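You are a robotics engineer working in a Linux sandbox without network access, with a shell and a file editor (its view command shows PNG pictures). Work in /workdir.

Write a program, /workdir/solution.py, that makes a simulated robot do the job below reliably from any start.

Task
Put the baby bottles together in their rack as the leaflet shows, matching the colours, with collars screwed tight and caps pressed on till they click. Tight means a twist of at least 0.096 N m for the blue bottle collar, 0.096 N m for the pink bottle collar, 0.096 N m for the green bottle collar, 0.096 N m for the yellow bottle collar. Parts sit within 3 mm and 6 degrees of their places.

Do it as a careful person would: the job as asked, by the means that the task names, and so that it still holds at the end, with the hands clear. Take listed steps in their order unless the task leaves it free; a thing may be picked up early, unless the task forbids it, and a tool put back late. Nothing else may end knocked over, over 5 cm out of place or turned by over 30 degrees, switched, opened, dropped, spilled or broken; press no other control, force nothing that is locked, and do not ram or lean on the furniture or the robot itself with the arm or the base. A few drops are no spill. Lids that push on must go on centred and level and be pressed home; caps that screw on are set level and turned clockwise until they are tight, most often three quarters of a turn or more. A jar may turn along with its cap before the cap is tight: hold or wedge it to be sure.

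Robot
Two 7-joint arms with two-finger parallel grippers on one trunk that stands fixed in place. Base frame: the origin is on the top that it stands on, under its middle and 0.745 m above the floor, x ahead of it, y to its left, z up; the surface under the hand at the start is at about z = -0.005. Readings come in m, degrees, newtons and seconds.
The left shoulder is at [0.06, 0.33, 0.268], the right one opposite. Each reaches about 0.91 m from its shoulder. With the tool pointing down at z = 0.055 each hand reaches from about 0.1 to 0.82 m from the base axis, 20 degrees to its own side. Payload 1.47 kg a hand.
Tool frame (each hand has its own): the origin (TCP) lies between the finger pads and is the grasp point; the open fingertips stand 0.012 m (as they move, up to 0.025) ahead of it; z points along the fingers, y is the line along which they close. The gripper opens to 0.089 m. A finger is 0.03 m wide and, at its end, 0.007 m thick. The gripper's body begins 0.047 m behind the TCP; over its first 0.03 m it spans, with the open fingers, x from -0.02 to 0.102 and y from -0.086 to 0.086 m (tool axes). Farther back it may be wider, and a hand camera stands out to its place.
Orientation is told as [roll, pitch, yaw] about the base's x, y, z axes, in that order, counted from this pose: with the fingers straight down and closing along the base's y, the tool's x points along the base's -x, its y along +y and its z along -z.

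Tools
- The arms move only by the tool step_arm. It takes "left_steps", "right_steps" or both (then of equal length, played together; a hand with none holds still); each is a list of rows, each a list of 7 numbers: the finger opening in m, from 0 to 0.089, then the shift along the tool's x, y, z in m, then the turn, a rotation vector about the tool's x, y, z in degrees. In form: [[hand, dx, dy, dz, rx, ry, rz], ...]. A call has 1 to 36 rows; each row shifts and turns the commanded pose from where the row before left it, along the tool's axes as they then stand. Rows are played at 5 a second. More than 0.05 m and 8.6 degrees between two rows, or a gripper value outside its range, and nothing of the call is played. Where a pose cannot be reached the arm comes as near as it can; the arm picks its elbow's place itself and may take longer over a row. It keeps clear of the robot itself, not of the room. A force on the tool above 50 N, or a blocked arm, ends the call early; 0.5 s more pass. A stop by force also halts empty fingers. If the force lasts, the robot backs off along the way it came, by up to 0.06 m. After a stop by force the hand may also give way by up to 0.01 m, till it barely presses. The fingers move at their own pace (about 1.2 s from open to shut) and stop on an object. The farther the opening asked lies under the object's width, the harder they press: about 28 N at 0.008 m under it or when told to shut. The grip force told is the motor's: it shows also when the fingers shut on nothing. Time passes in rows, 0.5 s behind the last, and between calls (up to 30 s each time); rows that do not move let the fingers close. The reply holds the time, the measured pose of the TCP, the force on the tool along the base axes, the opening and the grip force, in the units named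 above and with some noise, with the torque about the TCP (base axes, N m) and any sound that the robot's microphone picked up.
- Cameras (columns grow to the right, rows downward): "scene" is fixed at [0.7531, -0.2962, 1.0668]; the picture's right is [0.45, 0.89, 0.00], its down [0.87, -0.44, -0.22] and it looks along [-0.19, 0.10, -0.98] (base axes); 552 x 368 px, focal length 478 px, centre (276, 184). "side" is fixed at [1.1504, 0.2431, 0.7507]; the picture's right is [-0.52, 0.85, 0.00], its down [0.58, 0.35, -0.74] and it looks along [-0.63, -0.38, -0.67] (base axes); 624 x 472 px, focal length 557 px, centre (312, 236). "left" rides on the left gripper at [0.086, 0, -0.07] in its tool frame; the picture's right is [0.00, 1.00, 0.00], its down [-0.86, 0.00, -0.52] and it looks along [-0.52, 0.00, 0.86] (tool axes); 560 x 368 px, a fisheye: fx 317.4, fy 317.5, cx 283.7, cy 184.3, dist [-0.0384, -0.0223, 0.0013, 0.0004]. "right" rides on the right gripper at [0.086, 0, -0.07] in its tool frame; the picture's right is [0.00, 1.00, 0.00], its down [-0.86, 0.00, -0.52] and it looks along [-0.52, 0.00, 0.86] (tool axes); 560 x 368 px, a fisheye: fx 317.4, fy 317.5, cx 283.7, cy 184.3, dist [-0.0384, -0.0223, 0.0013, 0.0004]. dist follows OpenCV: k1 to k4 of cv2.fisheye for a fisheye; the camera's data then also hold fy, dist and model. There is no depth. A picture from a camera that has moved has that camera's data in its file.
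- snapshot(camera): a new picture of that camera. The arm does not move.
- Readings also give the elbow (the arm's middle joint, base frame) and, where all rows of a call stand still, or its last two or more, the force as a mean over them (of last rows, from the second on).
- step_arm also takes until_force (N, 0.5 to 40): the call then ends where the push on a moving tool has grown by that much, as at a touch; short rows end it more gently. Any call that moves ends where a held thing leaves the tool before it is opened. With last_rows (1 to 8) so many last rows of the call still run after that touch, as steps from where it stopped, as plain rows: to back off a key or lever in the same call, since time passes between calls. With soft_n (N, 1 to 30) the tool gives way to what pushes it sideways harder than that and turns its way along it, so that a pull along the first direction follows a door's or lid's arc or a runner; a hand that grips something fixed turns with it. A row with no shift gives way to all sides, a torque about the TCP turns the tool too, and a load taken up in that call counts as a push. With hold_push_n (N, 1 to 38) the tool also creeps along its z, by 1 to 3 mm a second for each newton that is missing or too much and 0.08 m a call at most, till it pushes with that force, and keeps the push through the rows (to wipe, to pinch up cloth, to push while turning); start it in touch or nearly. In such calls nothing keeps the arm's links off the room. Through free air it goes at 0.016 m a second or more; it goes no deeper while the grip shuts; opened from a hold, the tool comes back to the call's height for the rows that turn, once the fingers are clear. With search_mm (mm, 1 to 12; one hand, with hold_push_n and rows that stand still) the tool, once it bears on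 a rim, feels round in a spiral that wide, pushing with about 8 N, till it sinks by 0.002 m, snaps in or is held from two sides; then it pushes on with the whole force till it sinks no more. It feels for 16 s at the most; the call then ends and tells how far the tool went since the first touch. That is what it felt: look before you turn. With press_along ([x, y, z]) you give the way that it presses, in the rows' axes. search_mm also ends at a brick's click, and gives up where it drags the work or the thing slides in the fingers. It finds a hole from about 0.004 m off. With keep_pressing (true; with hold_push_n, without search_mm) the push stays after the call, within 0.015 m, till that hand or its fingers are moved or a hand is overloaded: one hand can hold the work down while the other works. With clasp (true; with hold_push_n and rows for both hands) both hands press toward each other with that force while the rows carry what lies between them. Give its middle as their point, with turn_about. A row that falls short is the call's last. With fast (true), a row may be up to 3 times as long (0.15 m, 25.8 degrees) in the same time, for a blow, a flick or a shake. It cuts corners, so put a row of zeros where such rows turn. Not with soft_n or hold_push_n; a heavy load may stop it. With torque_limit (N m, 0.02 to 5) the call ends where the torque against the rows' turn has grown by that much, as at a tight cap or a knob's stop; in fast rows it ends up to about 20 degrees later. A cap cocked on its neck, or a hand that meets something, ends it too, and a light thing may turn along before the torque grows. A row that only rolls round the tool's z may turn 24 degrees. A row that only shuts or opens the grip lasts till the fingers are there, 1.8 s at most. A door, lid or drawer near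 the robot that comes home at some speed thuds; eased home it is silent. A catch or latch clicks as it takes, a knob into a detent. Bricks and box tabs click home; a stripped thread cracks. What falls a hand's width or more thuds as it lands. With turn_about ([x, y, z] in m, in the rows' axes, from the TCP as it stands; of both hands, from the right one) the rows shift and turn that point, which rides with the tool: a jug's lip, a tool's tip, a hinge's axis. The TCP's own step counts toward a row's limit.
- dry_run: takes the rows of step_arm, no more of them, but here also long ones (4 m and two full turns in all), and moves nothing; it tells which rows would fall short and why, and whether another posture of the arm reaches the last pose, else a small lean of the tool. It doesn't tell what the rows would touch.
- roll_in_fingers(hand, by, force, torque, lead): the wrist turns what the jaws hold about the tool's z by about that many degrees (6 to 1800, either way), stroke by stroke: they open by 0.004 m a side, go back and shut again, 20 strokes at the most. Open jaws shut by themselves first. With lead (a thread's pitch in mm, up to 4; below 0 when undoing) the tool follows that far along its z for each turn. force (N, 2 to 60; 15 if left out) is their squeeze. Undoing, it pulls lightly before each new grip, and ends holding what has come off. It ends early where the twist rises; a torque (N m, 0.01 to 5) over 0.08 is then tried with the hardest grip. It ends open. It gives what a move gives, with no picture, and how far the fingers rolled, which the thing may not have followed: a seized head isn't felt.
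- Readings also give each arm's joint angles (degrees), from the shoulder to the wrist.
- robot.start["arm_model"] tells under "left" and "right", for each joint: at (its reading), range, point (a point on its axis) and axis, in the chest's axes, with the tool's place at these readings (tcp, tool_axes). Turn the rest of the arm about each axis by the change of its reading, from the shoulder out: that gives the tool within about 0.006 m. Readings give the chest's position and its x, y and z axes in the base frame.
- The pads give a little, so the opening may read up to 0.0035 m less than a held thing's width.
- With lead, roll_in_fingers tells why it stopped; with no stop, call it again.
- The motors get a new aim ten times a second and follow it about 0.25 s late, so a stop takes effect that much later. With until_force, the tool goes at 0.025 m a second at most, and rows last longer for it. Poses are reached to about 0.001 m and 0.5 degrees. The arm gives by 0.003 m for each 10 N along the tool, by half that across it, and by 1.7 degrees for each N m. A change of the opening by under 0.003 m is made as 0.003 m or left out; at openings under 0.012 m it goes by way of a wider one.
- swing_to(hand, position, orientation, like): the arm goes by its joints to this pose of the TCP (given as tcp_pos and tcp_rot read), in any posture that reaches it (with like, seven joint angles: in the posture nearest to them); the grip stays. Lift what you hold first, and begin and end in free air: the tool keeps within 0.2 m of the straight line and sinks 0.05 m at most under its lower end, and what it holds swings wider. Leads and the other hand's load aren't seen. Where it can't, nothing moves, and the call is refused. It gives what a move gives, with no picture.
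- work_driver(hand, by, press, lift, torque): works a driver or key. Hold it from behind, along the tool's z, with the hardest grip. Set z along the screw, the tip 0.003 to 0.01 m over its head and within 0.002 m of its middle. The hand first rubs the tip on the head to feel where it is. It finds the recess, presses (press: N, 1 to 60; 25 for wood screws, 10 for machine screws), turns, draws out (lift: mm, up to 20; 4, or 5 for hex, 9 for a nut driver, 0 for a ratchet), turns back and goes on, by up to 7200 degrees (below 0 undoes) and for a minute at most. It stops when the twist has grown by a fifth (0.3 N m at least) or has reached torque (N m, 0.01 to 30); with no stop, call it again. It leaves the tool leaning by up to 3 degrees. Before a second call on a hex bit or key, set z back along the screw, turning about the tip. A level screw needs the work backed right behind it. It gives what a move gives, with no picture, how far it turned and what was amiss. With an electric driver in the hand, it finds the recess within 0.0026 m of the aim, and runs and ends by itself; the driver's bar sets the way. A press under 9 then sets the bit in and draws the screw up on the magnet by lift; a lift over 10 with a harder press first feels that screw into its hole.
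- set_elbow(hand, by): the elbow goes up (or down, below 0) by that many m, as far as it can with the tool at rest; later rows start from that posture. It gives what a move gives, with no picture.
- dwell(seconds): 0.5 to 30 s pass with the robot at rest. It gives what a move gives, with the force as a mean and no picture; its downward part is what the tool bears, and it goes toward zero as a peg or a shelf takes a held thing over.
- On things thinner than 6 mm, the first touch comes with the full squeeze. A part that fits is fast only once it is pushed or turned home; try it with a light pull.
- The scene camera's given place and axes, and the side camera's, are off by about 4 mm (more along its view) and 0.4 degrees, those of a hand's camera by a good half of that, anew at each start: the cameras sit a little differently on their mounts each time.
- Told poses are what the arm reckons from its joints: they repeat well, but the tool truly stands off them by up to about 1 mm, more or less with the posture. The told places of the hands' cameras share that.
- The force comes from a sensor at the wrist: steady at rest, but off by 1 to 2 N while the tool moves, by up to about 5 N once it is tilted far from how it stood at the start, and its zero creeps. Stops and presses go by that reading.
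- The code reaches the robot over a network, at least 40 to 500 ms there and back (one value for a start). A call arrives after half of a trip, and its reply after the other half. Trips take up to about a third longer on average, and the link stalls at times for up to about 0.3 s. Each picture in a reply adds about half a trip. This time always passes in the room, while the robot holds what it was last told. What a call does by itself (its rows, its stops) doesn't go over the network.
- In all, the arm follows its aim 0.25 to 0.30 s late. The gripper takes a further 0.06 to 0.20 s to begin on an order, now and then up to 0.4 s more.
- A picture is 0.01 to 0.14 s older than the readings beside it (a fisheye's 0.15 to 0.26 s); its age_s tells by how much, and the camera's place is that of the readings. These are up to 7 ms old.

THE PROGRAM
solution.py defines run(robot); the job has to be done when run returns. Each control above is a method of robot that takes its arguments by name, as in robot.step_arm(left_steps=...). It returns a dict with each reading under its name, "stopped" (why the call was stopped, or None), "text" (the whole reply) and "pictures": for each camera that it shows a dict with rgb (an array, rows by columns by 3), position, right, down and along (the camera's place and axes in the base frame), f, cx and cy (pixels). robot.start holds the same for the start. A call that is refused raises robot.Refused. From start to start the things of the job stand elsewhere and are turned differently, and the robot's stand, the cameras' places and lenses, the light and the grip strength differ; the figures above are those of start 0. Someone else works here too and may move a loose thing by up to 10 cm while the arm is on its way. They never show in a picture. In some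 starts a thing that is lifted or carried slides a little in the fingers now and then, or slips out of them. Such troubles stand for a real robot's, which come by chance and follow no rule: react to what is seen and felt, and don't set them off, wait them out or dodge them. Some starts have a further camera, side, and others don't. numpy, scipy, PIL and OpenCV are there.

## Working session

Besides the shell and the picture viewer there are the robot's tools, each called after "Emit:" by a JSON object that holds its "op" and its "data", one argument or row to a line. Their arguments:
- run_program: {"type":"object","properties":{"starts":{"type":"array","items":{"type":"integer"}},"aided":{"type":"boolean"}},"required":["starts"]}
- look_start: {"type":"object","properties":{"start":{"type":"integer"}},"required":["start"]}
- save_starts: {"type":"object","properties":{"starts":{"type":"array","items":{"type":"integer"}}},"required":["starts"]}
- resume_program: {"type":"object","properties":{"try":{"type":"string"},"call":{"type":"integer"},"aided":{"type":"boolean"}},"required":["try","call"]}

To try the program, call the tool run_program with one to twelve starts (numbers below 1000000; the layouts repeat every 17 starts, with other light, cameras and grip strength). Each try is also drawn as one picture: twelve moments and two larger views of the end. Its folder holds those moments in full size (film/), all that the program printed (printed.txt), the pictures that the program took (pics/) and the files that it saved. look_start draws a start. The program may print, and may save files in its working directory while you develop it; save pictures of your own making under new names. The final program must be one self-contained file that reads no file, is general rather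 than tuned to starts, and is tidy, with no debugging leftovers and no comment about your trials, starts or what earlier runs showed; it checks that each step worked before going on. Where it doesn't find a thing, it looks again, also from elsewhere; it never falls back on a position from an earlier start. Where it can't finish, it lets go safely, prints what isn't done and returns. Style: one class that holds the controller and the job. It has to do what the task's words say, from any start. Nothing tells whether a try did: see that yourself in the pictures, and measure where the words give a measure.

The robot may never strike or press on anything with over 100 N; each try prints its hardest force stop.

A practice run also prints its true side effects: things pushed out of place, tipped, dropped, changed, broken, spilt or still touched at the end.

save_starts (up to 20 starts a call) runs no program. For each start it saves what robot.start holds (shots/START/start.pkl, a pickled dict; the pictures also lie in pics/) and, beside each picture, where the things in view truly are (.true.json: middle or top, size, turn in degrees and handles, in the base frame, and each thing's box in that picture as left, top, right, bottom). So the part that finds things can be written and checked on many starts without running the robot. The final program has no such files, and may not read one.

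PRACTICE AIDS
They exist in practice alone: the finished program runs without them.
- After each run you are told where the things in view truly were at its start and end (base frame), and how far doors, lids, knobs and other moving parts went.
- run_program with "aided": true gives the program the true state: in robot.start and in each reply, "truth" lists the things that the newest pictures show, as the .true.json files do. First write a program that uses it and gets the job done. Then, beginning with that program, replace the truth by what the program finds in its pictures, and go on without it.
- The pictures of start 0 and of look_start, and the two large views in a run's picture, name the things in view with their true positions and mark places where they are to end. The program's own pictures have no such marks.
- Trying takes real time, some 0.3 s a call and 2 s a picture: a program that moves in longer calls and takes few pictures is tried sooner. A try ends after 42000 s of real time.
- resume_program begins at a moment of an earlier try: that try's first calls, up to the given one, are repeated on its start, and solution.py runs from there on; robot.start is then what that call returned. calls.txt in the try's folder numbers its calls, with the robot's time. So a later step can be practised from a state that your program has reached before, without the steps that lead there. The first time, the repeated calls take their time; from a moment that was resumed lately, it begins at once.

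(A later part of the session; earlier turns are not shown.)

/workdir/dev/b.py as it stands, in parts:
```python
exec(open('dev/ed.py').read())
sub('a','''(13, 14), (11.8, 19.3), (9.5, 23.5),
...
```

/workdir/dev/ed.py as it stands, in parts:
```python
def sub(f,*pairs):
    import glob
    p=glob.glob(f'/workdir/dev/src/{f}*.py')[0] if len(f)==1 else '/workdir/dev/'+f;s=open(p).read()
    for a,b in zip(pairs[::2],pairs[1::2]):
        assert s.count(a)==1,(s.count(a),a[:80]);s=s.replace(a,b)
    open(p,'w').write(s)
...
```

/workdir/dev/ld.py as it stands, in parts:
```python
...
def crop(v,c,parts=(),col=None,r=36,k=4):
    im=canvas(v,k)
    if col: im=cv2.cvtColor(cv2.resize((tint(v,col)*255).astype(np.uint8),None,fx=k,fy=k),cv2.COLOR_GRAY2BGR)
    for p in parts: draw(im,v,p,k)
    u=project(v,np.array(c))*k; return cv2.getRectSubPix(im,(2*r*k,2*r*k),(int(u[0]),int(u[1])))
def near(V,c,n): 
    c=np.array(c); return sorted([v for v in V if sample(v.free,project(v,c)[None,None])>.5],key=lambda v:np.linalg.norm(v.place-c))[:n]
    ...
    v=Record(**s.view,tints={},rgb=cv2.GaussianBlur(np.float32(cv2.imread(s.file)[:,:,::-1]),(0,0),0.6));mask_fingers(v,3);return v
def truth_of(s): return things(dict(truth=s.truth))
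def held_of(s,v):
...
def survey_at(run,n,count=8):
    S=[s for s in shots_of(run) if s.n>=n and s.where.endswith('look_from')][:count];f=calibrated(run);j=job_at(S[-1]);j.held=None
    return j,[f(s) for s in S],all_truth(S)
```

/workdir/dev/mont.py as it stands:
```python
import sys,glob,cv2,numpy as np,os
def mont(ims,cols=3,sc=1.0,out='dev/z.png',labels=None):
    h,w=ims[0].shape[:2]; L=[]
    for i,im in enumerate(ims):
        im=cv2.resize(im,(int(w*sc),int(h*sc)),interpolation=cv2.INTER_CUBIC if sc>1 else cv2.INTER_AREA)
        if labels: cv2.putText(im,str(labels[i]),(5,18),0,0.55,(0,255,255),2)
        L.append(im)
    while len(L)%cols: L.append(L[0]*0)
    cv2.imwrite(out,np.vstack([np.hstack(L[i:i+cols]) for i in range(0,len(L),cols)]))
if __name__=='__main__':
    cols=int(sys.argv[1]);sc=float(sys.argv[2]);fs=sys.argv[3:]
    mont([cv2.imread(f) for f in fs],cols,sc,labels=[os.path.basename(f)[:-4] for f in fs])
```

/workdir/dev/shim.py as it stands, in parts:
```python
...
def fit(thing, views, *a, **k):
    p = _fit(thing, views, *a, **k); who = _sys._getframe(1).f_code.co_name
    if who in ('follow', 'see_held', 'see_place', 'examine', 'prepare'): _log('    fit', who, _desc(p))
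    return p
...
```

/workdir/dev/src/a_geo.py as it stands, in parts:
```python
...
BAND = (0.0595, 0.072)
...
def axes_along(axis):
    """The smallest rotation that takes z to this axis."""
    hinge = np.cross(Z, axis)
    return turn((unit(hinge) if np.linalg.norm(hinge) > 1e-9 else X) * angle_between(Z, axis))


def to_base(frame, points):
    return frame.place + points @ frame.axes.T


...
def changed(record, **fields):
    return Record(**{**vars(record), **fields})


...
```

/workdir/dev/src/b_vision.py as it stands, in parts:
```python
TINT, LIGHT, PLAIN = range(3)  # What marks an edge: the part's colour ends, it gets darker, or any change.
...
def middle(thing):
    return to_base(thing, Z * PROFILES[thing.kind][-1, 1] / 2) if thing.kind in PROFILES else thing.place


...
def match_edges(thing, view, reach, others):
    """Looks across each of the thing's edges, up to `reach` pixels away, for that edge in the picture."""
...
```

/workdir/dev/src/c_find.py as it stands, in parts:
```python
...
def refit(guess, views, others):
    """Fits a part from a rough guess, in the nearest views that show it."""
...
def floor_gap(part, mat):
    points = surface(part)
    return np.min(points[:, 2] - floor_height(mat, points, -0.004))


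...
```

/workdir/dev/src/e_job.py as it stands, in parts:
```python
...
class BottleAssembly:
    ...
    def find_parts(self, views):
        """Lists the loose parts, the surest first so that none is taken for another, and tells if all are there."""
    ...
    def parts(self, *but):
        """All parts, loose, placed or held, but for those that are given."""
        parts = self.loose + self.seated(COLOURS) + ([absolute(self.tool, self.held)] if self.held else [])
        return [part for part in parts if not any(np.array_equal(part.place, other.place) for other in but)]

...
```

View /workdir/dev/z.png

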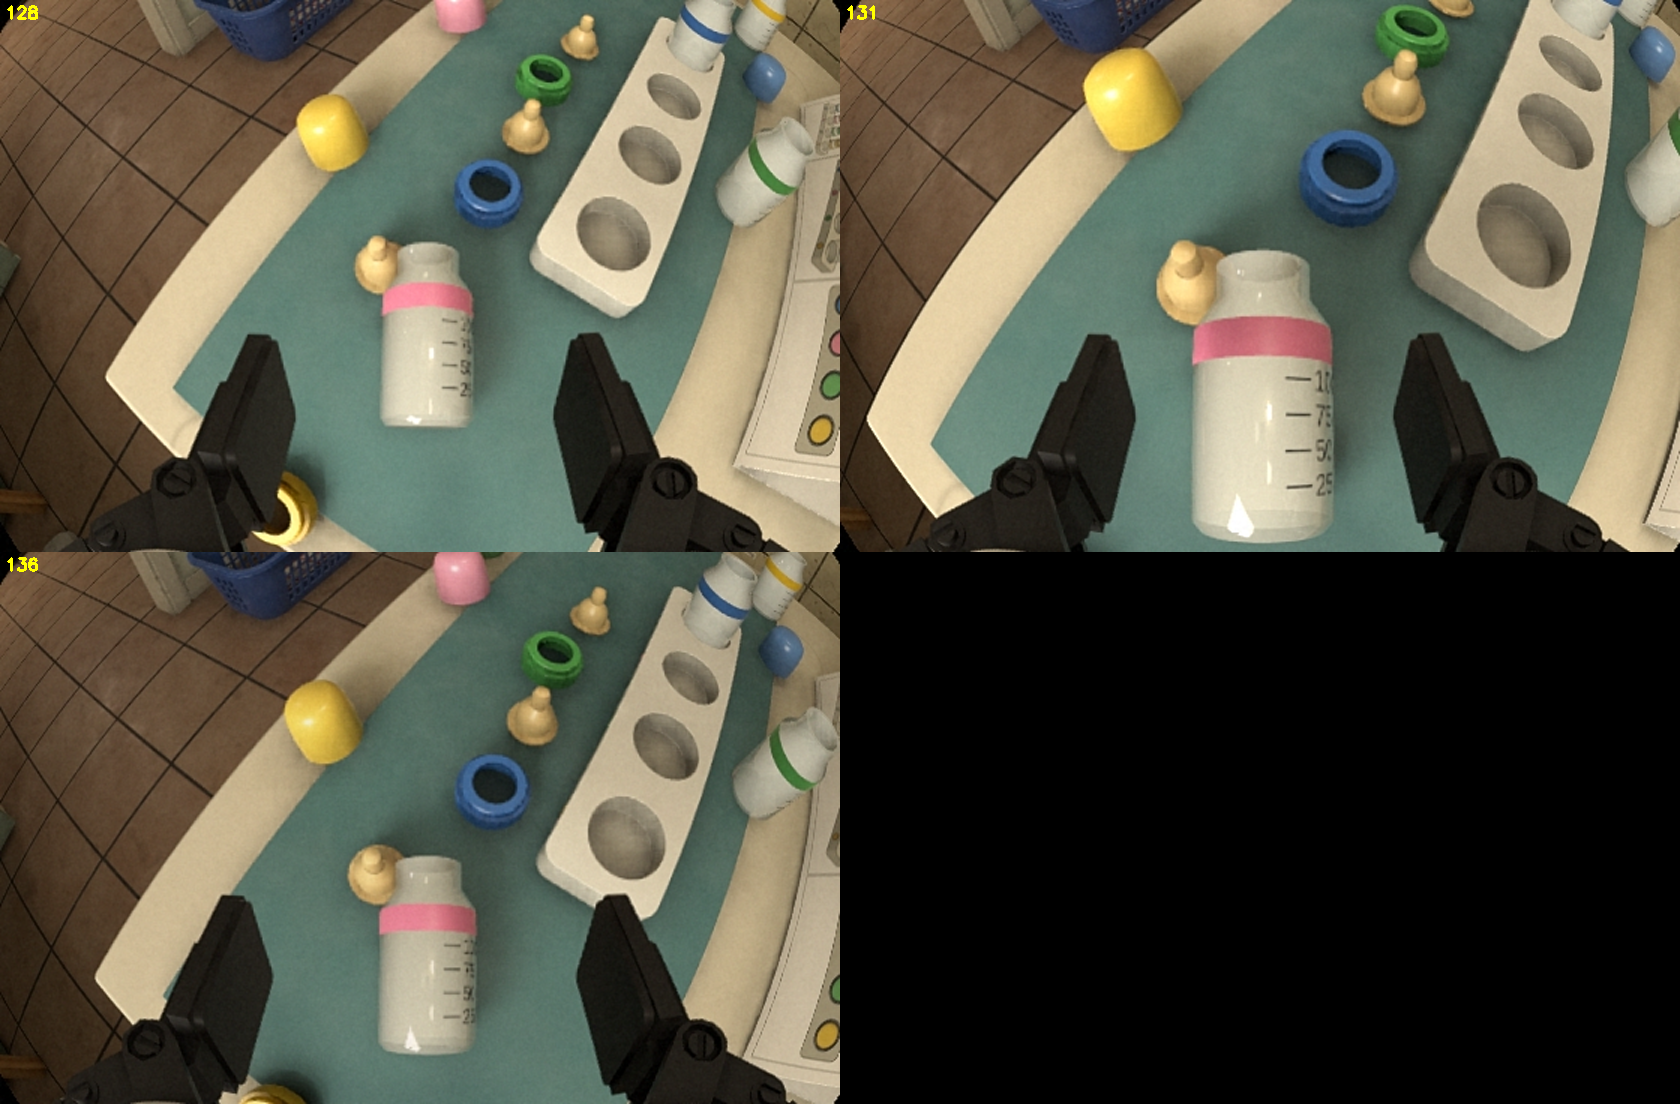

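```bash
cd /workdir && cat dev/src/b_vision.py dev/src/c_find.py
```

```text
TINT, LIGHT, PLAIN = range(3)  # What marks an edge: the part's colour ends, it gets darker, or any change.
GLOSS = 0.002  # So far inside a part's outline, reflections may still wash out its colour.


def circle(count):
    angles = np.arange(count) * 2 * np.pi / count
    return np.stack([np.cos(angles), np.sin(angles), 0 * angles], axis=-1)


def edge_set(points, tangents, outward, role):
    """Rows of point, tangent, outward direction and role."""
    return np.concatenate([*np.broadcast_arrays(points, tangents, outward), np.full((len(points), 1), role)], axis=1)


def ring_edges(radius, height, outward, role, keep=True):
    radial = circle(48)[keep & (np.arange(48) % int(0.01 / radius + 1) == 0)]
    return edge_set(radial * radius + Z * height, np.cross(Z, radial), radial * outward[0] + Z * outward[1], role)


def line_edges(start, end, outward, role, spacing):
    count = max(1, int(np.linalg.norm(end - start) / spacing))
    return edge_set(start + (np.arange(count)[:, None] + 0.5) / count * (end - start), unit(end - start), outward, role)


def inside(kind, points, margin=0.0):
    radii, heights = PROFILES[kind].T
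    within = (points[..., 2] > -margin) & (points[..., 2] < heights[-1] + margin)
    return within & (np.hypot(points[..., 0], points[..., 1]) < np.interp(points[..., 2], heights, radii) + margin)


def silhouette(kind, eye):
    """The visible outline of a part as seen from a point, both in the part's own frame."""
    profile = PROFILES[kind]
    steps = np.diff(profile, axis=0)
    normals = np.vstack([(0, -1), unit(steps[:, ::-1] * (1, -1)), (0, 1)])
    anchors = np.vstack([profile[0], profile])
    levels = np.sum(normals * anchors, axis=1) - normals[:, 1] * eye[2]
    facing = normals[:, :1] * (circle(48) @ eye) > levels[:, None]
    sets = [ring_edges(*corner, normals[i] + normals[i + 1], TINT, facing[i] != facing[i + 1])
            for i, corner in enumerate(profile)]
    for corner, step, normal, level in zip(profile, steps, normals[1:], levels[1:]):
        reach = normal[0] * np.hypot(*eye[:2])
        if abs(level) < reach:
            for angle in np.arctan2(eye[1], eye[0]) + np.arccos(level / reach) * np.array([1, -1]):
                plane = np.array([(np.cos(angle), np.sin(angle), 0), Z])
                sets.append(line_edges(corner @ plane, (corner + step) @ plane, normal @ plane, TINT, 0.003))
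    edges = np.concatenate(sets)
    trail = unit(eye - edges[:, :3])[:, None] * np.arange(0.002, 0.05, 0.0015)[:, None]
    edges[inside(kind, edges[:, None, :3] - trail, -0.0002).any(axis=1), 9] = PLAIN
    return edges[~inside(kind, edges[:, None, :3] + trail, -0.0002).any(axis=1)]


def hole_offset(colour):
    return Y * HOLE_PITCH * (COLOURS.index(colour) - 1.5)


def model_edges(kind, eye):
    """The edges that a thing should show to an eye, in the thing's own frame."""
    if kind == "rack":
        (near, far), (_, end) = RACK_OUTLINE
        sets = [ring_edges(HOLE_RADIUS, 0, (-1, 0), LIGHT) + np.r_[hole_offset(c), np.zeros(7)] for c in COLOURS]
        for side, x in ((-1, near), (1, far)):
            sets.append(line_edges(X * x - Y * 0.14, X * x + Y * 0.14, X * side, LIGHT, 0.008))
            sets.append(line_edges(Y * side * end - X * 0.024, Y * side * end + X * 0.03, Y * side, LIGHT, 0.004))
        return np.concatenate(sets)
    sets = [silhouette(kind, eye)]
    radius, top = PROFILES[kind][-1]
    if kind == "collar" and eye[2] > top:
        sets.append(ring_edges(COLLAR_BORE, top, (-1, 0), PLAIN))
    if kind in SKIRT_BORES and eye[2] < -0.2 * np.linalg.norm(eye):
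        sets.append(ring_edges(SKIRT_BORES[kind], 0, (-1, 0), LIGHT))
    if kind == "bottle":
        sets[0][:, 9] = PLAIN
        body = PROFILES[kind][:, 0].max()
        front = circle(48) @ eye > body + 0.08 * np.linalg.norm(eye)
        sets += [ring_edges(body, BAND[0], (0, -1), TINT, front), ring_edges(body, BAND[1], (0, 1), TINT, front)]
        if eye[2] > top + 0.2 * np.linalg.norm(eye):
            sets += [ring_edges(radius, top, (1, 0), LIGHT), ring_edges(NECK_BORE, top, (-1, 0), LIGHT)]
    return np.concatenate(sets)


def middle(thing):
    return to_base(thing, Z * PROFILES[thing.kind][-1, 1] / 2) if thing.kind in PROFILES else thing.place


def distance(thing, other):
    return np.linalg.norm(middle(thing) - middle(other))


def hidden_by(things, eye, points):
    """Which points lie behind one of these parts, as seen from the eye."""
    hidden = np.zeros(len(points), bool)
    rays = unit(eye - points)
    for thing in things:
        nearest = np.sum((middle(thing) - points) * rays, axis=1)
        close = np.linalg.norm(points + rays * nearest[:, None] - middle(thing), axis=1) < 0.06
        if close.any():
            depths = np.maximum(nearest[close, None] + np.arange(-0.055, 0.056, 0.005), 0.004)
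            trail = points[close, None] + rays[close, None] * depths[..., None]
            hidden[close] |= inside(thing.kind, to_local(thing, trail), 0.001).any(axis=1)
    return hidden


def match_edges(thing, view, reach, others):
    """Looks across each of the thing's edges, up to `reach` pixels away, for that edge in the picture."""
    edges = model_edges(thing.kind, to_local(thing, view.place))
    squash = getattr(thing, "squash", np.eye(3))
    points = to_base(thing, edges[:, :3] @ squash)
    pixels = project(view, points)
    usable = sample(view.free, pixels[None])[0] > 0.99
    others = [other for other in others if other is not thing and other.kind in PROFILES]
    usable[usable] = ~hidden_by(others, view.place, points[usable])
    if usable.sum() < 8:
        return None
    edges, points, pixels = edges[usable], points[usable], pixels[usable]
    tangents, roles = edges[:, 3:6] @ squash @ thing.axes.T, edges[:, 9]
    across = unit((project(view, points + 1e-4 * tangents) - pixels)[:, ::-1] * (1, -1))
    outward = project(view, points + 1e-4 * edges[:, 6:9] @ thing.axes.T) - pixels
    across *= np.where(np.sum(outward * across, axis=1) < 0, -1, 1)[:, None]
    offsets = np.arange(-2 * reach - 4, 2 * reach + 5) / 2
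    lines = pixels[:, None] + offsets[:, None] * across[:, None]
    rgb = cv2.remap(view.rgb, lines.astype(np.float32), None, cv2.INTER_CUBIC, borderMode=cv2.BORDER_REPLICATE)
    change = rgb[:, 2:-6] - rgb[:, 6:-2]
    darkening = np.maximum(change @ (1.0, 0.5, 0.2), 0)
    strength = np.where(roles[:, None] == LIGHT, darkening, np.linalg.norm(change, axis=2))
    ending = np.ones_like(strength)
    if (tinted := roles == TINT).any():
        gloss = across * GLOSS * view.focal[0] / np.linalg.norm(middle(thing) - view.place)
        outer, inner = (sample(tint(view, thing.colour), line[tinted]) for line in (lines, lines - gloss[:, None]))
        ending[tinted] = np.clip(np.maximum(outer, inner)[:, :-8] - outer[:, 8:], 0, 1)
    free = sample(view.free, lines)
    offsets = offsets[4:-4]
    response = strength * np.clip(3 * ending, 0.05, 1) * free[:, 2:-6] * free[:, 6:-2]
    best = 1 + np.argmax((np.sqrt(response) * np.exp(-0.5 * (offsets / reach) ** 2))[:, 1:-1], axis=1)
    before, peak, after = (response[np.arange(len(best)), best + step] for step in (-1, 0, 1))
    found = offsets[best] + np.clip(0.25 * (after - before) / np.maximum(2 * peak - before - after, 1e-3), -0.5, 0.5)
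    rays = camera_rays(view, pixels + found[:, None] * across) @ view.axes.T
    trust = np.clip(peak / 12 - 0.2, 0, 1) * np.where(roles == PLAIN, min(0.5, 1.5 / reach), 1)
    return Record(points=points, planes=unit(np.cross(rays, tangents)), trust=trust, roles=roles, found=found,
                  ending=ending[:, 2 * reach], view=view)


def solve_edges(jacobian, misses, trust, spread, moved, scale):
    """One robust least-squares step; `spread` holds each parameter near the value that it had at first."""
    step = np.zeros(len(spread))
    for width in (2 * scale, scale, scale):
        weights = trust / (1 + ((misses + jacobian @ step) / width) ** 2)
        normal = jacobian.T @ (weights[:, None] * jacobian) + np.diag(spread ** -2.0)
        step = -np.linalg.solve(normal, jacobian.T @ (weights * misses) + moved / spread ** 2)
    return step


def edge_equations(match, pivot):
    """Each edge's miss in pixels, and how it changes with the thing's pose and with the camera's mounting."""
    view = match.view
    sight = match.points - view.place
    planes = match.planes * view.focal[0] / np.linalg.norm(sight, axis=1, keepdims=True)
    pose = np.hstack([planes, np.radians(np.cross(match.points - pivot, planes))])
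    mounting = -np.hstack([planes @ view.axes, np.radians(np.cross(sight, planes)) @ view.axes])
    return np.sum(sight * planes, axis=1), pose, mounting, match.trust


def fit(thing, views, spread, reaches=(8, 5, 3, 2, 2), others=(), axes=np.eye(3), mounting=None, riders=()):
    """Moves a thing's model until its edges lie on those in the views, and scores the result from 0 to 1.

    `spread` tells how far it may shift (m) along and turn (degrees) about these `axes`. `others` may hide it,
    `riders` move with it. A `mounting` error that is given is fitted too, in place.
    """
    thing, riders = changed(thing, score=0.0), [relative(thing, rider) for rider in riders]
    spread = np.maximum(np.r_[spread, np.repeat([0.003, 0.3], 3) * (mounting is not None)], 1e-7)
    moved = np.zeros(12)
    for reach in reaches:
        pieces = [thing] + [absolute(thing, rider) for rider in riders]
        matches = [match for view in views for piece in pieces
                   if (match := match_edges(piece, view, reach, [*others, *pieces]))]
        if not matches:
            return thing
        pivot = middle(thing)
        misses, pose, camera, trust = map(np.concatenate, zip(*(edge_equations(m, pivot) for m in matches)))
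        jacobian = np.hstack([pose[:, :3] @ axes, pose[:, 3:] @ axes, camera])
        step = solve_edges(jacobian, misses, trust, spread, moved, reach / 3)
        moved += step
        rotation = turn(axes @ step[3:6])
        thing.place = pivot + axes @ step[:3] + rotation @ (thing.place - pivot)
        thing.axes = rotation @ thing.axes
        if mounting is not None:
            mounting += step[6:]
            for view in views:
                mount(view, mounting)
    thing.score = likeness(matches)
    return thing


def likeness(matches):
    """The share of a model's edges that the pictures bear out."""
    roles, found, trust, ending = (np.concatenate([getattr(match, name) for match in matches])
                                   for name in ("roles", "found", "trust", "ending"))
    weights = np.choose(roles.astype(int), (1.0, 0.5, 0.25))
    borne = np.exp(-(found / 1.3) ** 4) * np.clip(3 * trust, 0, 1) * np.clip(2.5 * ending, 0, 1)
    return float(np.sum(weights * borne) / (weights.sum() + 5))


def seen_from_above(views, maps, xs, ys, height, frame=BASE):
    """The mean of these per-view maps over a level grid."""
    points = to_base(frame, grid(xs, ys, [height])).reshape(len(xs), len(ys), 3)
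    total, count = 0, 0
    for view, image in zip(views, maps):
        values = sample(np.dstack([image * view.free, view.free]), project(view, points))
        total, count = total + values[..., 0], count + values[..., 1]
    return total / (count + 0.05)


def contrast(image, shape, around):
    """By how much an image's mean under one mask exceeds that under another, with the masks centred on each pixel."""
    return cv2.filter2D(image, -1, np.float32(shape / shape.sum() - around / around.sum()))


def find_rack(views, height):
    """Finds the rack roughly, as a bar of its size that has more red light than the teal mat on all four sides."""
    xs, ys, span = np.arange(0.2, 0.9, 0.003), np.arange(-0.6, 0.6, 0.003), np.arange(-60, 61) * 0.003
    reds = [np.log(view.rgb + 10) @ np.float32([3, -1, -1]) for view in views]
    level = seen_from_above(views, [red - np.median(red) for red in reds], xs, ys, height)
    limits, best = np.array(RACK_OUTLINE), []
    for yaw in range(-60, 61, 2):
        local = grid(span, span) @ turn(Z * yaw)[:2, :2]
        gaps = np.hstack([limits[:, 0] - local, local - limits[:, 1]]).T.reshape(4, len(span), -1)
        scores = 1
        for gap in np.where(gaps == gaps.max(axis=0), gaps, 1):
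            rim, border = (gap < 0) & (gap > -0.012), (gap > 0) & (gap < 0.015)
            scores = scores * np.clip(contrast(level, rim, border), 0.02, 1)
        row, column = np.unravel_index(scores.argmax(), scores.shape)
        best.append((scores.max(), xs[row], ys[column], yaw))
    _, x, y, yaw = max(best)
    return Record(kind="rack", place=np.array([x, y, height]), axes=turn(Z * yaw))


# After white balance: the hues over which a colour fades in and out, and the saturations over which it fades in.
HUES = {"pink": ((-62, -48, -8, 6), (0.10, 0.24)), "green": ((82, 98, 148, 164), (0.13, 0.28)),
        "blue": ((198, 207, 228, 242), (0.16, 0.36)), "yellow": ((36, 41, 62, 76), (0.26, 0.50)),
        "tan": ((28, 34, 48, 62), (0.12, 0.44)), "teal": ((155, 168, 200, 210), (0.05, 0.2))}


def tint(view, colour):
    """How much each pixel has this colour, from 0 to 1."""
    if colour not in view.tints:
        hue, saturation, value = cv2.split(cv2.cvtColor(view.rgb / view.white, cv2.COLOR_RGB2HSV))
        hues, saturations = HUES[colour]
        view.tints[colour] = np.float32(np.interp((hue + 90) % 360 - 90, hues, (0, 1, 1, 0))
                                        * np.interp(saturation * value / (value + 6), saturations, (0, 1)))
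    return view.tints[colour]


def white_of(rack, views):
    """The camera's colour cast, read from the rack's white top."""
    points = to_base(rack, grid((-0.028, 0, 0.03), (-HOLE_PITCH, 0, HOLE_PITCH), [0]))[None]
    colours = np.concatenate([sample(v.rgb * v.free[..., None], project(v, points))[0] for v in views])
    colours = colours[colours.min(axis=1) > 60]
    colours = colours[colours.max(axis=1) <= max(245, np.percentile(colours.max(axis=1), 20))]
    return np.median(colours / colours.mean(axis=1, keepdims=True), axis=0)


def surface(thing):
    """Points spread over a part's outside."""
    radii, heights = PROFILES[thing.kind].T
    levels = np.union1d(heights, np.arange(0, heights[-1], 0.008))
    rings = np.interp(levels, heights, radii)[:, None, None] * circle(24) + levels[:, None, None] * Z
    return to_base(thing, rings.reshape(-1, 3))


def colour_spots(views, maps, area, height, radii, count):
    """The places at this height where the views' maps of a colour best agree on a ring or disc."""
    cell = 0.004
    xs, ys = (np.arange(*span, cell) for span in area)
    level = seen_from_above(views, maps, xs, ys, height)
    radius = np.linalg.norm(grid(*[np.arange(-12, 13) * cell] * 2), axis=1).reshape(25, 25)
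    shape, around = (radius >= radii[0]) & (radius <= radii[1]), np.abs(radius - radii[1] - 0.012) < 0.005
    scores = contrast(level, shape, around).ravel()
    places, spots = grid(xs, ys, [height]), []
    while len(spots) < count and scores.max() > 0.02:
        spots.append(places[scores.argmax()])
        scores[np.linalg.norm(places - spots[-1], axis=1) < 0.025] = 0
    return spots


# Where each part shows most of its colour: the height over its foot, and the inner and outer radius there.
COLOURED = {"bottle": (0.063, 0.021, 0.028), "teat": (0.010, 0, 0.016), "collar": (0.013, 0.014, 0.024),
            "cap": (0.021, 0, 0.021)}
# Scores at which a thing is surely or likely found, and under which it is gone from where it was.
SURE, LIKELY = 0.7, 0.45
GONE = {"rack": 0.33, "bottle": 0.26, "teat": 0.18, "collar": 0.25, "cap": 0.15}
# How believable a find is, by the gap between it and the mat or the table.
RESTING = (-0.02, -0.006, 0.003, 0.008, 0.03, 0.04), (0.3, 1, 1, 0.75, 0.75, 0)
SLIDING = (0.005, 0.005, 0, 0, 0, 0)


def likeliest(things):
    return max(things, key=lambda thing: thing.score)


def nearest_views(views, spot):
    showing = [view for view in views if sample(view.free, project(view, spot)[None, None]) > 0.5]
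    return sorted(showing, key=lambda view: np.linalg.norm(view.place - spot))[:6]


def refit(guess, views, others):
    """Fits a part from a rough guess, in the nearest views that show it."""
    part = changed(guess, views=nearest_views(views, middle(guess)))
    near = [other for other in others if np.linalg.norm(other.place - middle(guess)) < 0.2]
    part = fit(part, part.views, (0.01, 0.01, 0.004, 10, 10, 10), (12, 8, 5, 3), near)
    if part.score > 0.15:
        part = fit(part, part.views, (0.01, 0.01, 0.004, 10, 10, 10), (5, 3, 2, 2), near)
    return part


def search(seat, views, mat, leaflet, loose, placed, guesses):
    """The best match for the part that belongs on this seat, wherever and however it lies."""
    kind, colour, perch = seat.kind, seat.colour, seat.place[2] - mat.place[2] + 0.005
    height, *radii = COLOURED[kind]
    rivals = loose + [other for other in placed if other.kind == kind]
    known = [surface(other) for other in rivals]
    maps = [tint(v, colour) * uncovered(v, known, 2) * (0.3 + 0.7 * uncovered(v, [leaflet], 0)) for v in views]
    table, rack = mat.place[:2, None] + (((-0.36, 0.4), (-0.52, 0.52)), ((-0.09, 0.09), (-0.19, 0.19)))
    leaning, fallen = list(turn(circle(6) * 35) @ Z), [*circle(10), -Z]

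    def trial(place, axis):
        part = refit(Record(kind=kind, colour=colour, place=place, axes=axes_along(axis)), views, loose + placed)
        gap = floor_gap(part, mat)
        perched = over_rack(part, mat) and min(abs(gap - RACK_HEIGHT / 2), abs(gap - perch)) < 0.02
        apart = all(distance(part, other) > 0.024 for other in (rivals if perched else loose + placed))
        return changed(part, score=part.score * max(np.interp(gap, *RESTING), perched) * apart)

    def batches():
        for guess in guesses:
            yield [trial(guess.place, guess.axes[:, 2])]
        for area, level, shape, axes in ((table, height - 0.003, radii, [Z]),
                                         (table, 0.036 if kind == "bottle" else 0.016, (0, 0.012), fallen),
                                         (table, height * 0.9, (0, 0.014), leaning),
                                         (rack, RACK_HEIGHT + height, radii, [Z]),
                                         (rack, perch + height, (0, 0.014), [Z] + leaning + fallen)):
            for spot in colour_spots(views, maps, area, mat.place[2] + level, shape, min(16, 60 // len(axes))):
                spot = spot - Z * 0.014 * (kind == "bottle" and axes is fallen)
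                yield [trial(spot - height * axis, axis) for axis in axes]

    best = Record(score=0)
    for batch in batches():
        part = likeliest(batch)
        if part.score > max(best.score, 0.3):
            spot = to_base(part, Z * height)
            axes = [*leaning @ part.axes.T, *fallen, Z] if part.score < 0.82 else []
            best = likeliest([part] + [trial(spot - height * axis, axis) for axis in axes])
        if best.score > SURE:
            break
    return best


# The leaflet's coloured discs and caps: how far each lies across the sheet from its middle, and up the sheet.
LEAFLET_MARKS = {"blue": ((0.074, 0.069), (-0.073, 0.109)), "pink": ((0.108, 0.069), (-0.042, 0.102)),
                 "green": ((0.142, 0.069), (-0.011, 0.095)), "yellow": ((0.176, 0.069), (0.021, 0.087))}
SHEET_AXES = np.array([Y, turn(Y * -28) @ Z])


def find_leaflet(views, rack):
    """Points spread over the leaflet, which leans behind the rack and is found by its coloured marks."""
    table = rack.place[2] - RACK_HEIGHT - MAT_THICKNESS
    places = to_base(rack, grid(np.arange(-0.28, -0.05, 0.003), np.arange(-0.15, 0.15, 0.003), [table - rack.place[2]]))
    turns = rack.axes @ turn(np.outer(np.arange(-20, 21), Z))
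    scores = 0
    for colour, marks in LEAFLET_MARKS.items():
        maps = [np.dstack([cv2.GaussianBlur(tint(v, colour), (0, 0), 3) * v.free, v.free]) for v in views]
        for mark in marks @ SHEET_AXES:
            seen = sum(sample(image, project(v, places[:, None] + turns @ mark)) for v, image in zip(views, maps))
            scores = scores + seen[..., 0] / (seen[..., 1] + 0.3)
    place, yaw = np.unravel_index(scores.argmax(), scores.shape)
    sheet = grid(np.linspace(-0.214, 0.214, 37), np.linspace(0, 0.305, 31)) @ SHEET_AXES
    return to_base(Record(place=places[place], axes=turns[yaw]), sheet)


def find_mat(views, rack):
    """The mat, which lies square under the rack, with its limits along the rack's x and y."""
    mat = Record(place=rack.place - Z * RACK_HEIGHT, axes=rack.axes)
    spans = np.arange(-0.25, 0.35, 0.002), np.arange(-0.55, 0.55, 0.002)
    teal = seen_from_above(views, [tint(view, "teal") for view in views], *spans, 0, mat) > 0.5
    shares = teal.sum(axis=1), teal.sum(axis=0)
    mat.limits = np.array([span[share > share.max() / 3][[0, -1]] for span, share in zip(spans, shares)])
    return mat


def floor_height(mat, points, margin=0.0):
    """The height of the mat, taken as wider by the margin, or else of the table under these points."""
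    local = to_local(mat, points)[..., :2]
    beside = np.maximum(mat.limits[:, 0] - local, local - mat.limits[:, 1]).max(axis=-1) > margin
    return mat.place[2] - MAT_THICKNESS * beside


def floor_gap(part, mat):
    points = surface(part)
    return np.min(points[:, 2] - floor_height(mat, points, -0.004))


def over_rack(part, mat):
    return (np.abs(to_local(mat, middle(part))[:2]) < np.max(RACK_OUTLINE, axis=1)).all()


def settle(part, views, mat, others):
    """Rests a part on the mat or the table: on one end, if the views bear that out as well as its fitted tilt."""
    def standing(axis, height):
        foot = np.append(middle(part)[:2], floor_height(mat, middle(part)) + height)
        return fit(changed(part, place=foot, axes=axes_along(axis)), views, SLIDING, (4, 2, 2), others)

    if over_rack(part, mat):
        return part
    for _ in range(2):
        gap = floor_gap(part, mat)
        if abs(gap) > 0.007:
            return part
        part = fit(shifted(part, -Z * gap), views, (0.005, 0.005, 0, 3, 3, 3), (4, 2, 2), others)
    if 35 < angle_between(part.axes[:, 2], Z) < 145:
        return part
    upright, upturned = standing(Z, 0), standing(-Z, PROFILES[part.kind][-1, 1])
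    if part.kind in SKIRT_BORES and upturned.score > max(0.9 * part.score, upright.score + 0.1):
        return upturned
    levels = floor_height(mat, part.place + circle(16) * (PROFILES[part.kind][:, 0].max() + 0.004))
    leans_off_mat = unit((levels.mean() - levels) @ circle(16)) @ part.axes[:, 2] > 0.13
    return upright if upright.score > (0.97 if leans_off_mat else 0.75) * part.score else part
```

```bash
cd /workdir && sed -n 100,130p dev/ld.py; cat dev/t_surv2.py; cat dev/shim.py | head -90
```

```text
def survey_at(run,n,count=8):
    S=[s for s in shots_of(run) if s.n>=n and s.where.endswith('look_from')][:count];f=calibrated(run);j=job_at(S[-1]);j.held=None
    return j,[f(s) for s in S],all_truth(S)
exec(open('dev/ld.py').read())
from multiprocessing import Pool
import time,re
cv2.setNumThreads(1)
def one(a):
    run,n=a;j,V,T=survey_at(run,n);j.loose=[];t0=time.time();ok=j.find_parts(V);o=[];used=[]
    for p in j.loose:
        t,e,a=compare(p,T);used.append(t)
        if np.linalg.norm(e)>3.5 or abs(a)>6 or p.score<.6: o.append(f'{p.colour} {p.kind} tilt {t and t["tilt"]} e {np.round(e).astype(int).tolist()} {a:.0f} s {p.score:.2f}')
    if not ok:
        for t in T:
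            if t['name'].split()[-1] in PROFILES and t not in used and not any(np.linalg.norm(middle(p)-t['centre'])<.012 for p in j.seated(COLOURS)): o.append(f"MISS {t['name']} {t['centre']} {t['tilt']}")
    return f'{run} {n} {"" if ok else "MISSING"} {time.time()-t0:.0f}s '+' | '.join(o)
if __name__=='__main__':
    A=[]
    for r in sys.argv[1:]:
        if ':' in r: A.append(('021_start'+r.split(':')[0] if '_' not in r else r.split(':')[0],int(r.split(':')[1])));continue
        L=open(f'runs/{r}/log.txt').read()
        A+=[(r,int(m)) for m in re.findall(r'MISHAP (?:it slipped|it is no longer|it turned|the bottle).*\n(?:.*\n)*?(\d+) t\S+ survey',L)]
    for o in Pool(2).imap(one,A): print(o,flush=True)


# ---------------------------------------------------------------- development shim
import pickle as _pk, sys as _sys, time as _tm, traceback as _tb
np.set_printoptions(precision=4, suppress=True, linewidth=250)
_fit, _Base = fit, BottleAssembly
_D = Record(log=None, truth=None, shots=[], job=None, n=0, fits=[], states={})
def _log(*a): print(*a, file=_D.log, flush=True)
def _bare(p): return changed(p, views=[])
def _stack():
    f, names = _sys._getframe(2), []
    while f:
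        if 'self' in f.f_locals and f.f_locals['self'] is _D.job and f.f_code.co_name not in ('call', 'play', 'run', 'attempt', 'assemble', 'bring') and names[-1:] != [f.f_code.co_name]: names.append(f.f_code.co_name)
        f = f.f_back
    return '.'.join(names[::-1])
def _true(p):
    T = _D.truth
    T = (T['things'] if isinstance(T, dict) else T) or []
    L = [t for t in T if t['name'].split()[-1] == p.kind and (p.kind == 'teat' or t['name'].startswith(p.colour))]
    return min(L, key=lambda t: np.linalg.norm(middle(p) - t['centre']), default=None)
def _desc(p):
    s = f"{p.kind} {getattr(p, 'colour', '')} {middle(p)} tilt {angle_between(p.axes[:, 2], Z):.1f} score {getattr(p, 'score', 0):.2f}"
    if p.kind == 'rack': return s + f' yaw {turn_vector(p.axes)[2]:.2f}'
    t = _true(p)
    return s + (f" ERR {np.round((middle(p) - t['centre']) * 1000, 1)} truetilt {t['tilt']} yaw {t['yaw']}" if t else '')
def fit(thing, views, *a, **k):
    p = _fit(thing, views, *a, **k); who = _sys._getframe(1).f_code.co_name
    if who in ('follow', 'see_held', 'see_place', 'examine', 'prepare'): _log('    fit', who, _desc(p))
    return p
class BottleAssembly(_Base):
    def call(s, control, **k):
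        where = _stack()
        try: return super().call(control, **k)
        finally:
            L, h = s.readings, s.hand; _D.n += 1
            extra = [l for l in L['text'].split('\n') if not l.startswith(('left_', 'right_', 'chest', 'time', 'stops so', 'stopped in', 'left joints a', 'right joints a'))]
            if any('leant' in l or 'thud' in l or 'crack' in l for l in extra): print('!!', L['time'], where, extra)
            if control != 'dwell' or extra:
                _log(_D.n, f"t{L['time']}", where, h[0], L[h + '_tcp_pos'], L[h + '_tcp_rot'], 'F', L[h + '_contact_force'], 'Tz', L[h + '_torque'][2], 'w', L[h + '_width'], L[h + '_gripper_force'], 'q', np.round(L[h + '_joint angles']).astype(int).tolist(), L['stopped'] or '', extra or '')
    def look(s):
        robot = s.robot
        class Spy:
            def __getattr__(_, n): return getattr(robot, n)
            def snapshot(_, **k):
                r = robot.snapshot(**k); _D.truth = r.get('truth'); _D.n += 1; return r
        s.robot = Spy()
        try: v = super().look()
        finally: s.robot = robot
        _D.shots.append(dict(n=_D.n, where=_stack(), view={k: np.copy(x) if k == 'white' else x for k, x in vars(v).items() if k not in ('rgb', 'free', 'tints')}, tool=s.tool, held=s.held and _bare(s.held), rack=s.rack, mat=s.mat, parts=[_bare(p) for p in s.parts()], truth=_D.truth, job=getattr(s, 'job', None)))
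        return v
    def attempt(s, kind, colour):
        s.job = (kind, colour); _log('=====', kind, colour, 'call', _D.n)
        _D.states[_D.n] = _pk.dumps({k: [_bare(p) for p in x] if k == 'loose' else x and _bare(x) if k == 'held' else x for k, x in vars(s).items() if k not in ('robot', 'readings')})
        return super().attempt(kind, colour)
    def assemble(s, kind, colour):
        try: return super().assemble(kind, colour)
        except RuntimeError as e: _log('MISHAP', e); raise
    def find_parts(s, views):
        r = super().find_parts(views); _log('SURVEY', r, _desc(s.rack), [(a.mounting, a.least_turn) for a in s.arms.values()])
        for p in s.loose: _log('    ', _desc(p))
        return r
    def pick(s, plan):
        _log('PLAN', plan.hand, _desc(plan.part), f'lean {angle_between(plan.part.axes[:, 2], -plan.pose.axes[:, 2]):.0f} cost {plan.cost:.0f} room {plan.room:.4f} direct {plan.direct}')
        return super().pick(plan)
    def put_in(s, kind, colour, way):
        import os, json
        P = json.load(open('/workdir/dev/drop.txt')) if os.path.exists('/workdir/dev/drop.txt') else {}
        if not hasattr(_D, 'rng'): _D.rng = np.random.default_rng(int(abs(s.rack.place[1]) * 1e7))
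        if not s.mishaps[kind, colour] and _D.rng.random() < P.get(kind, 0):
            f = _D.rng.uniform(0, 1); _log('FORCED DROP', round(f, 2))
            s.move(changed(s.tool, place=s.tool.place + f * (way.hover.place - s.tool.place)))
            o = s.opening; s.grip(s.held.grip.width + 0.004); s.grip(o)
        return super().put_in(kind, colour, way)
    def follow(s, *a):
        p = super().follow(*a); _log('    => follow', _desc(p)); return p
def run(robot):
    _D.log = open('log.txt', 'w'); t0 = _tm.time()
    try:
        if robot.start['time'] < 1: _D.job = BottleAssembly(robot)
        else:
            name, n = open('/workdir/dev/resume.txt').read().split(); _D.job = j = BottleAssembly.__new__(BottleAssembly); _D.n = int(n)
            vars(j).update(_pk.loads(_pk.load(open(f'/workdir/runs/{name}/meta.pkl', 'rb'))['states'][int(n)])); j.robot, j.readings, j.prepare = robot, robot.start, j.survey
        _D.job.run()
    except Exception: print(_tb.format_exc()[-900:]); _log(_tb.format_exc())
    finally:
        _pk.dump(dict(shots=_D.shots, states=_D.states), open('meta.pkl', 'wb')); print(f'[{_tm.time() - t0:.0f}s real, cpu {_tm.process_time():.0f}]')
```

```bash
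cd /workdir && export OMP_NUM_THREADS=1 OPENBLAS_NUM_THREADS=1 && cat > /tmp/a.py <<'E'
exec(open('dev/ld.py').read())
j,V,T=survey_at('030_start154',96)
print(len(V))
oth=[p for p in j.parts() if not (p.kind=='bottle' and p.colour=='pink')]
for name,place,ax in (('wrong',np.array([0.6042,0.0781,0.0323]),np.array([-.4061,.9138,0])),('right',np.array([.5707,.1522,.033])+.0495*np.array([-.4061,.9138,0]),-np.array([-.4061,.9138,0]))):
    for o in ([],oth):
        p=refit(Record(kind='bottle',colour='pink',place=place,axes=axes_along(ax)),V,o)
        print(name,len(o),middle(p),p.axes[:,2],round(p.score,3),floor_gap(p,j.mat))
j.loose=[];print(j.find_parts(V))
for p in j.loose: print(p.kind,p.colour,middle(p),p.axes[:,2],round(p.score,2))
E
python /tmp/a.py
```

```text
Traceback (most recent call last):
  File "/tmp/a.py", line 2, in <module>
    j,V,T=survey_at('030_start154',96)
          ~~~~~~~~~^^^^^^^^^^^^^^^^^^^
  File "<string>", line 102, in survey_at
  File "<string>", line 89, in all_truth
TypeError: 'NoneType' object is not iterable
```

```bash
cd /workdir && export OMP_NUM_THREADS=1 OPENBLAS_NUM_THREADS=1 && sed -i 's/^def truth_of(s): return things(dict(truth=s.truth))/def truth_of(s): return things(dict(truth=s.truth)) or []/' dev/ld.py && python /tmp/a.py
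```

```text
8
wrong 0 [0.584  0.1234 0.0327] [-0.4062  0.9137  0.0119] 0.738 -0.00015757416831769025
wrong 15 [0.584  0.1235 0.0326] [-0.4075  0.913   0.0175] 0.738 -0.0004993660142733232
right 0 [0.5705 0.1529 0.0333] [ 0.4226 -0.9063  0.0079] 0.719 0.0005713048289355954
right 15 [0.5706 0.1529 0.0333] [ 0.4225 -0.9063  0.0092] 0.719 0.0005149147767568099
False
cap blue [ 0.3503 -0.2353  0.0284] [-0.0018  0.0001  1.    ] 0.91
cap pink [ 0.6691 -0.1389  0.0244] [ 0.2421 -0.0212  0.97  ] 0.91
cap green [ 0.6764 -0.2224  0.0194] [-0.  0.  1.] 0.86
cap yellow [0.6966 0.0423 0.0244] [ 0.246  -0.035   0.9686] 0.88
collar blue [0.5751 0.0426 0.0169] [-0. -0.  1.] 0.93
collar pink [ 0.564  -0.3224  0.0169] [ 0. -0.  1.] 0.87
collar green [ 0.5709 -0.0805  0.0169] [ 0. -0.  1.] 0.9
collar yellow [0.61   0.2851 0.0137] [0.0373 0.2608 0.9647] 0.79
bottle pink [0.5841 0.1234 0.0328] [-0.4061  0.9138  0.0094] 0.73
bottle green [ 0.3818 -0.0512  0.0571] [ 0.0059 -0.0078  1.    ] 0.78
bottle yellow [ 0.3552 -0.3337  0.0569] [0. 0. 1.] 0.79
teat tan [ 0.5681 -0.0188  0.0284] [ 0. -0.  1.] 0.89
teat tan [ 0.5534 -0.1461  0.0284] [-0. -0.  1.] 0.88
teat tan [ 0.6404 -0.4327  0.0194] [-0.  0.  1.] 0.7
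```

```bash
cd /workdir && export OMP_NUM_THREADS=1 OPENBLAS_NUM_THREADS=1 && cat > /tmp/a.py <<'E'
exec(open('dev/ld.py').read())
j,V,T=survey_at('030_start154',96)
oth=[p for p in j.parts() if not (p.kind=='bottle' and p.colour=='pink')]
ims=[]
for name,place,ax in (('wrong',np.array([0.6042,0.0781,0.0323]),np.array([-.4061,.9138,0])),('right',np.array([.5707,.1522,.033])+.0495*np.array([-.4061,.9138,0]),-np.array([-.4061,.9138,0]))):
    p=refit(Record(kind='bottle',colour='pink',place=place,axes=axes_along(ax)),V,oth)
    M=[match_edges(p,v,2,oth) for v in p.views]
    M=[m for m in M if m]
    roles, found, trust, ending = (np.concatenate([getattr(match, name) for match in M]) for name in ("roles", "found", "trust", "ending"))
    borne = np.exp(-(found / 1.3) ** 4) * np.clip(3 * trust, 0, 1) * np.clip(2.5 * ending, 0, 1)
    print(name,[(r,int((roles==r).sum()),round(borne[roles==r].mean(),2),round(trust[roles==r].mean(),2)) for r in (0,1,2) if (roles==r).any()])
    ims+=[crop(v,(.577,.138,.033),[p],r=60,k=3) for v in near(V,(.577,.138,.033),4)]
mont(ims,4)
E
python /tmp/a.py
```

```text
wrong [(0, 247, np.float64(0.89), np.float64(0.95)), (2, 571, np.float64(0.51), np.float64(0.37))]
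right [(0, 249, np.float64(0.87), np.float64(0.96)), (1, 288, np.float64(0.35), np.float64(0.65)), (2, 605, np.float64(0.85), np.float64(0.5))]
```

View /workdir/dev/z.png

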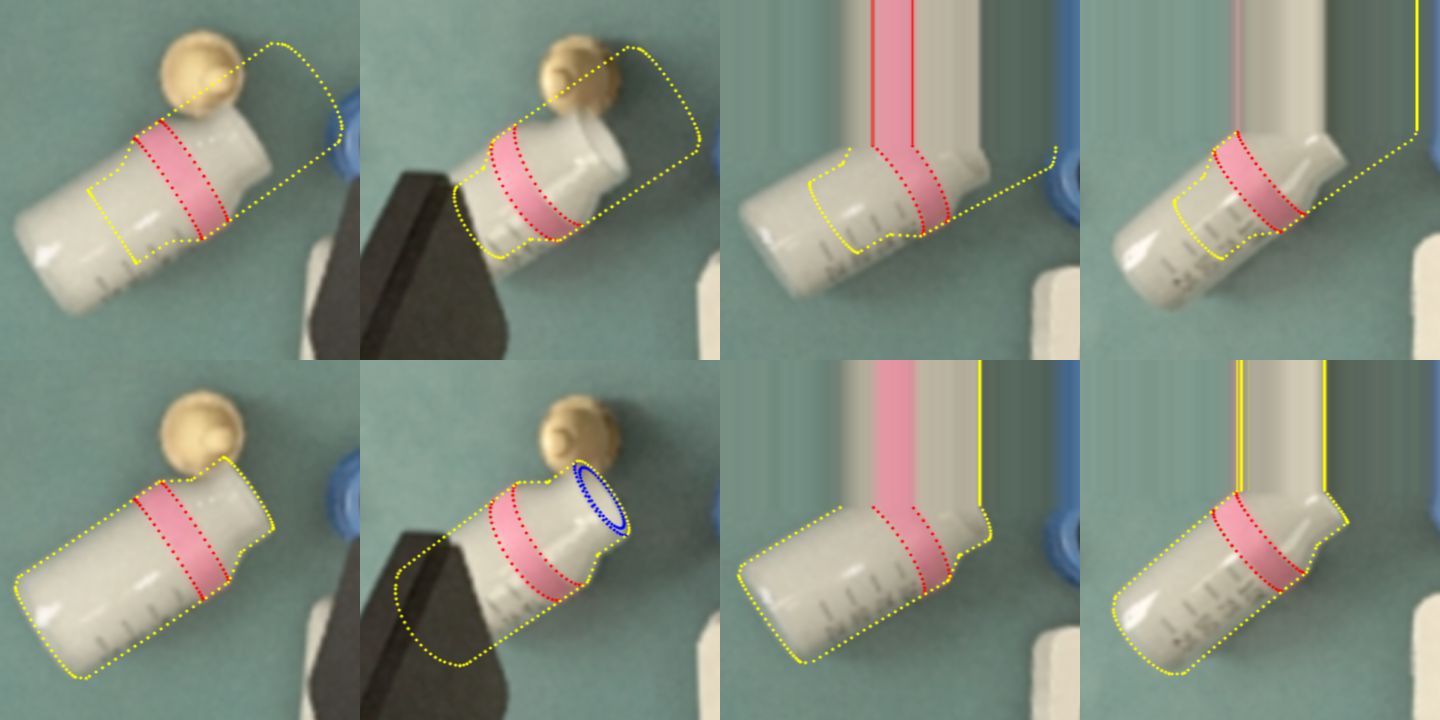

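```bash
cd /workdir && export OMP_NUM_THREADS=1 OPENBLAS_NUM_THREADS=1 && cp -r dev/src dev/bak/src_030 && cat dev/ed.py && cat > /tmp/e.py <<'E'
exec(open('dev/ed.py').read())
sub('b','''ending=ending[:, 2 * reach], view=view)''','''strength=peak, ending=ending[:, 2 * reach], view=view)''')
sub('c','''def settle(part, views, mat, others):''','''def right_way_round(bottle, views, others):
    """A lying bottle or its mirror image about its band, whichever has the clearer outline."""
    def clearness(guess):
        matches = [match for view in views if (match := match_edges(guess, view, 2, others))]
        strengths = np.concatenate([[0], *(match.strength[match.roles == PLAIN] for match in matches)])
        return np.minimum(strengths, 50).mean()

    mirrored = changed(bottle, place=to_base(bottle, Z * sum(BAND)), axes=axes_along(-bottle.axes[:, 2]))
    mirrored = fit(mirrored, views, (0.003, 0.003, 0.003, 3, 3, 3), (5, 3, 2, 2), others)
    return mirrored if clearness(mirrored) > 1.15 * clearness(bottle) else bottle


def settle(part, views, mat, others):''','''< 145:
        return part
''','''< 145:
        return right_way_round(part, views, others) if part.kind == "bottle" else part
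''')
E
python /tmp/e.py; grep -l -E "^     bottle .* tilt (8|9)[0-9]\." runs/*/log.txt | tr '\n' ' '
```

```text
def sub(f,*pairs):
    import glob
    p=glob.glob(f'/workdir/dev/src/{f}*.py')[0] if len(f)==1 else '/workdir/dev/'+f;s=open(p).read()
    for a,b in zip(pairs[::2],pairs[1::2]):
        assert s.count(a)==1,(s.count(a),a[:80]);s=s.replace(a,b)
    open(p,'w').write(s)
def redef(f,text):
    """Replaces each function or method given in text (appends after the previous one if new)."""
    import glob,re
    p=glob.glob(f'/workdir/dev/src/{f}*.py')[0];s=open(p).read();text=text.strip('\n');ind=text[:len(text)-len(text.lstrip())];end=len(s.rstrip('\n'))
    for d in re.split(r'\n+(?='+ind+'def )',text):
        name=re.match(r'\s*def (\w+)',d)[1];m=re.search(r'^'+ind+'def '+name+r'\(.*(?:\n+'+ind+r' .*)*',s,re.M)
        if m: s=s[:m.start()]+d+s[m.end():];end=m.start()+len(d)
        else: d=('\n\n' if ind else '\n\n\n')+d;s=s[:end]+d+s[end:];end+=len(d)
    open(p,'w').write(s)
runs/016_start4/log.txt runs/016_start6/log.txt runs/019_start13/log.txt runs/019_start14/log.txt runs/019_start6/log.txt runs/019_start7/log.txt runs/021_start12/log.txt runs/021_start14/log.txt runs/021_start24/log.txt runs/021_start32/log.txt runs/021_start5/log.txt runs/021_start8/log.txt runs/022_start102/log.txt runs/022_start106/log.txt runs/022_start108/log.txt runs/022_start109/log.txt runs/023_start112/log.txt runs/023_start116/log.txt runs/024_start140/log.txt runs/024_start141/log.txt runs/024_start150/log.txt runs/024_start151/log.txt runs/028_start159/log.txt runs/028_start160/log.txt runs/028_start208/log.txt runs/030_start154/log.txt runs/030_start160/log.txt runs/030_start177/log.txt 
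```

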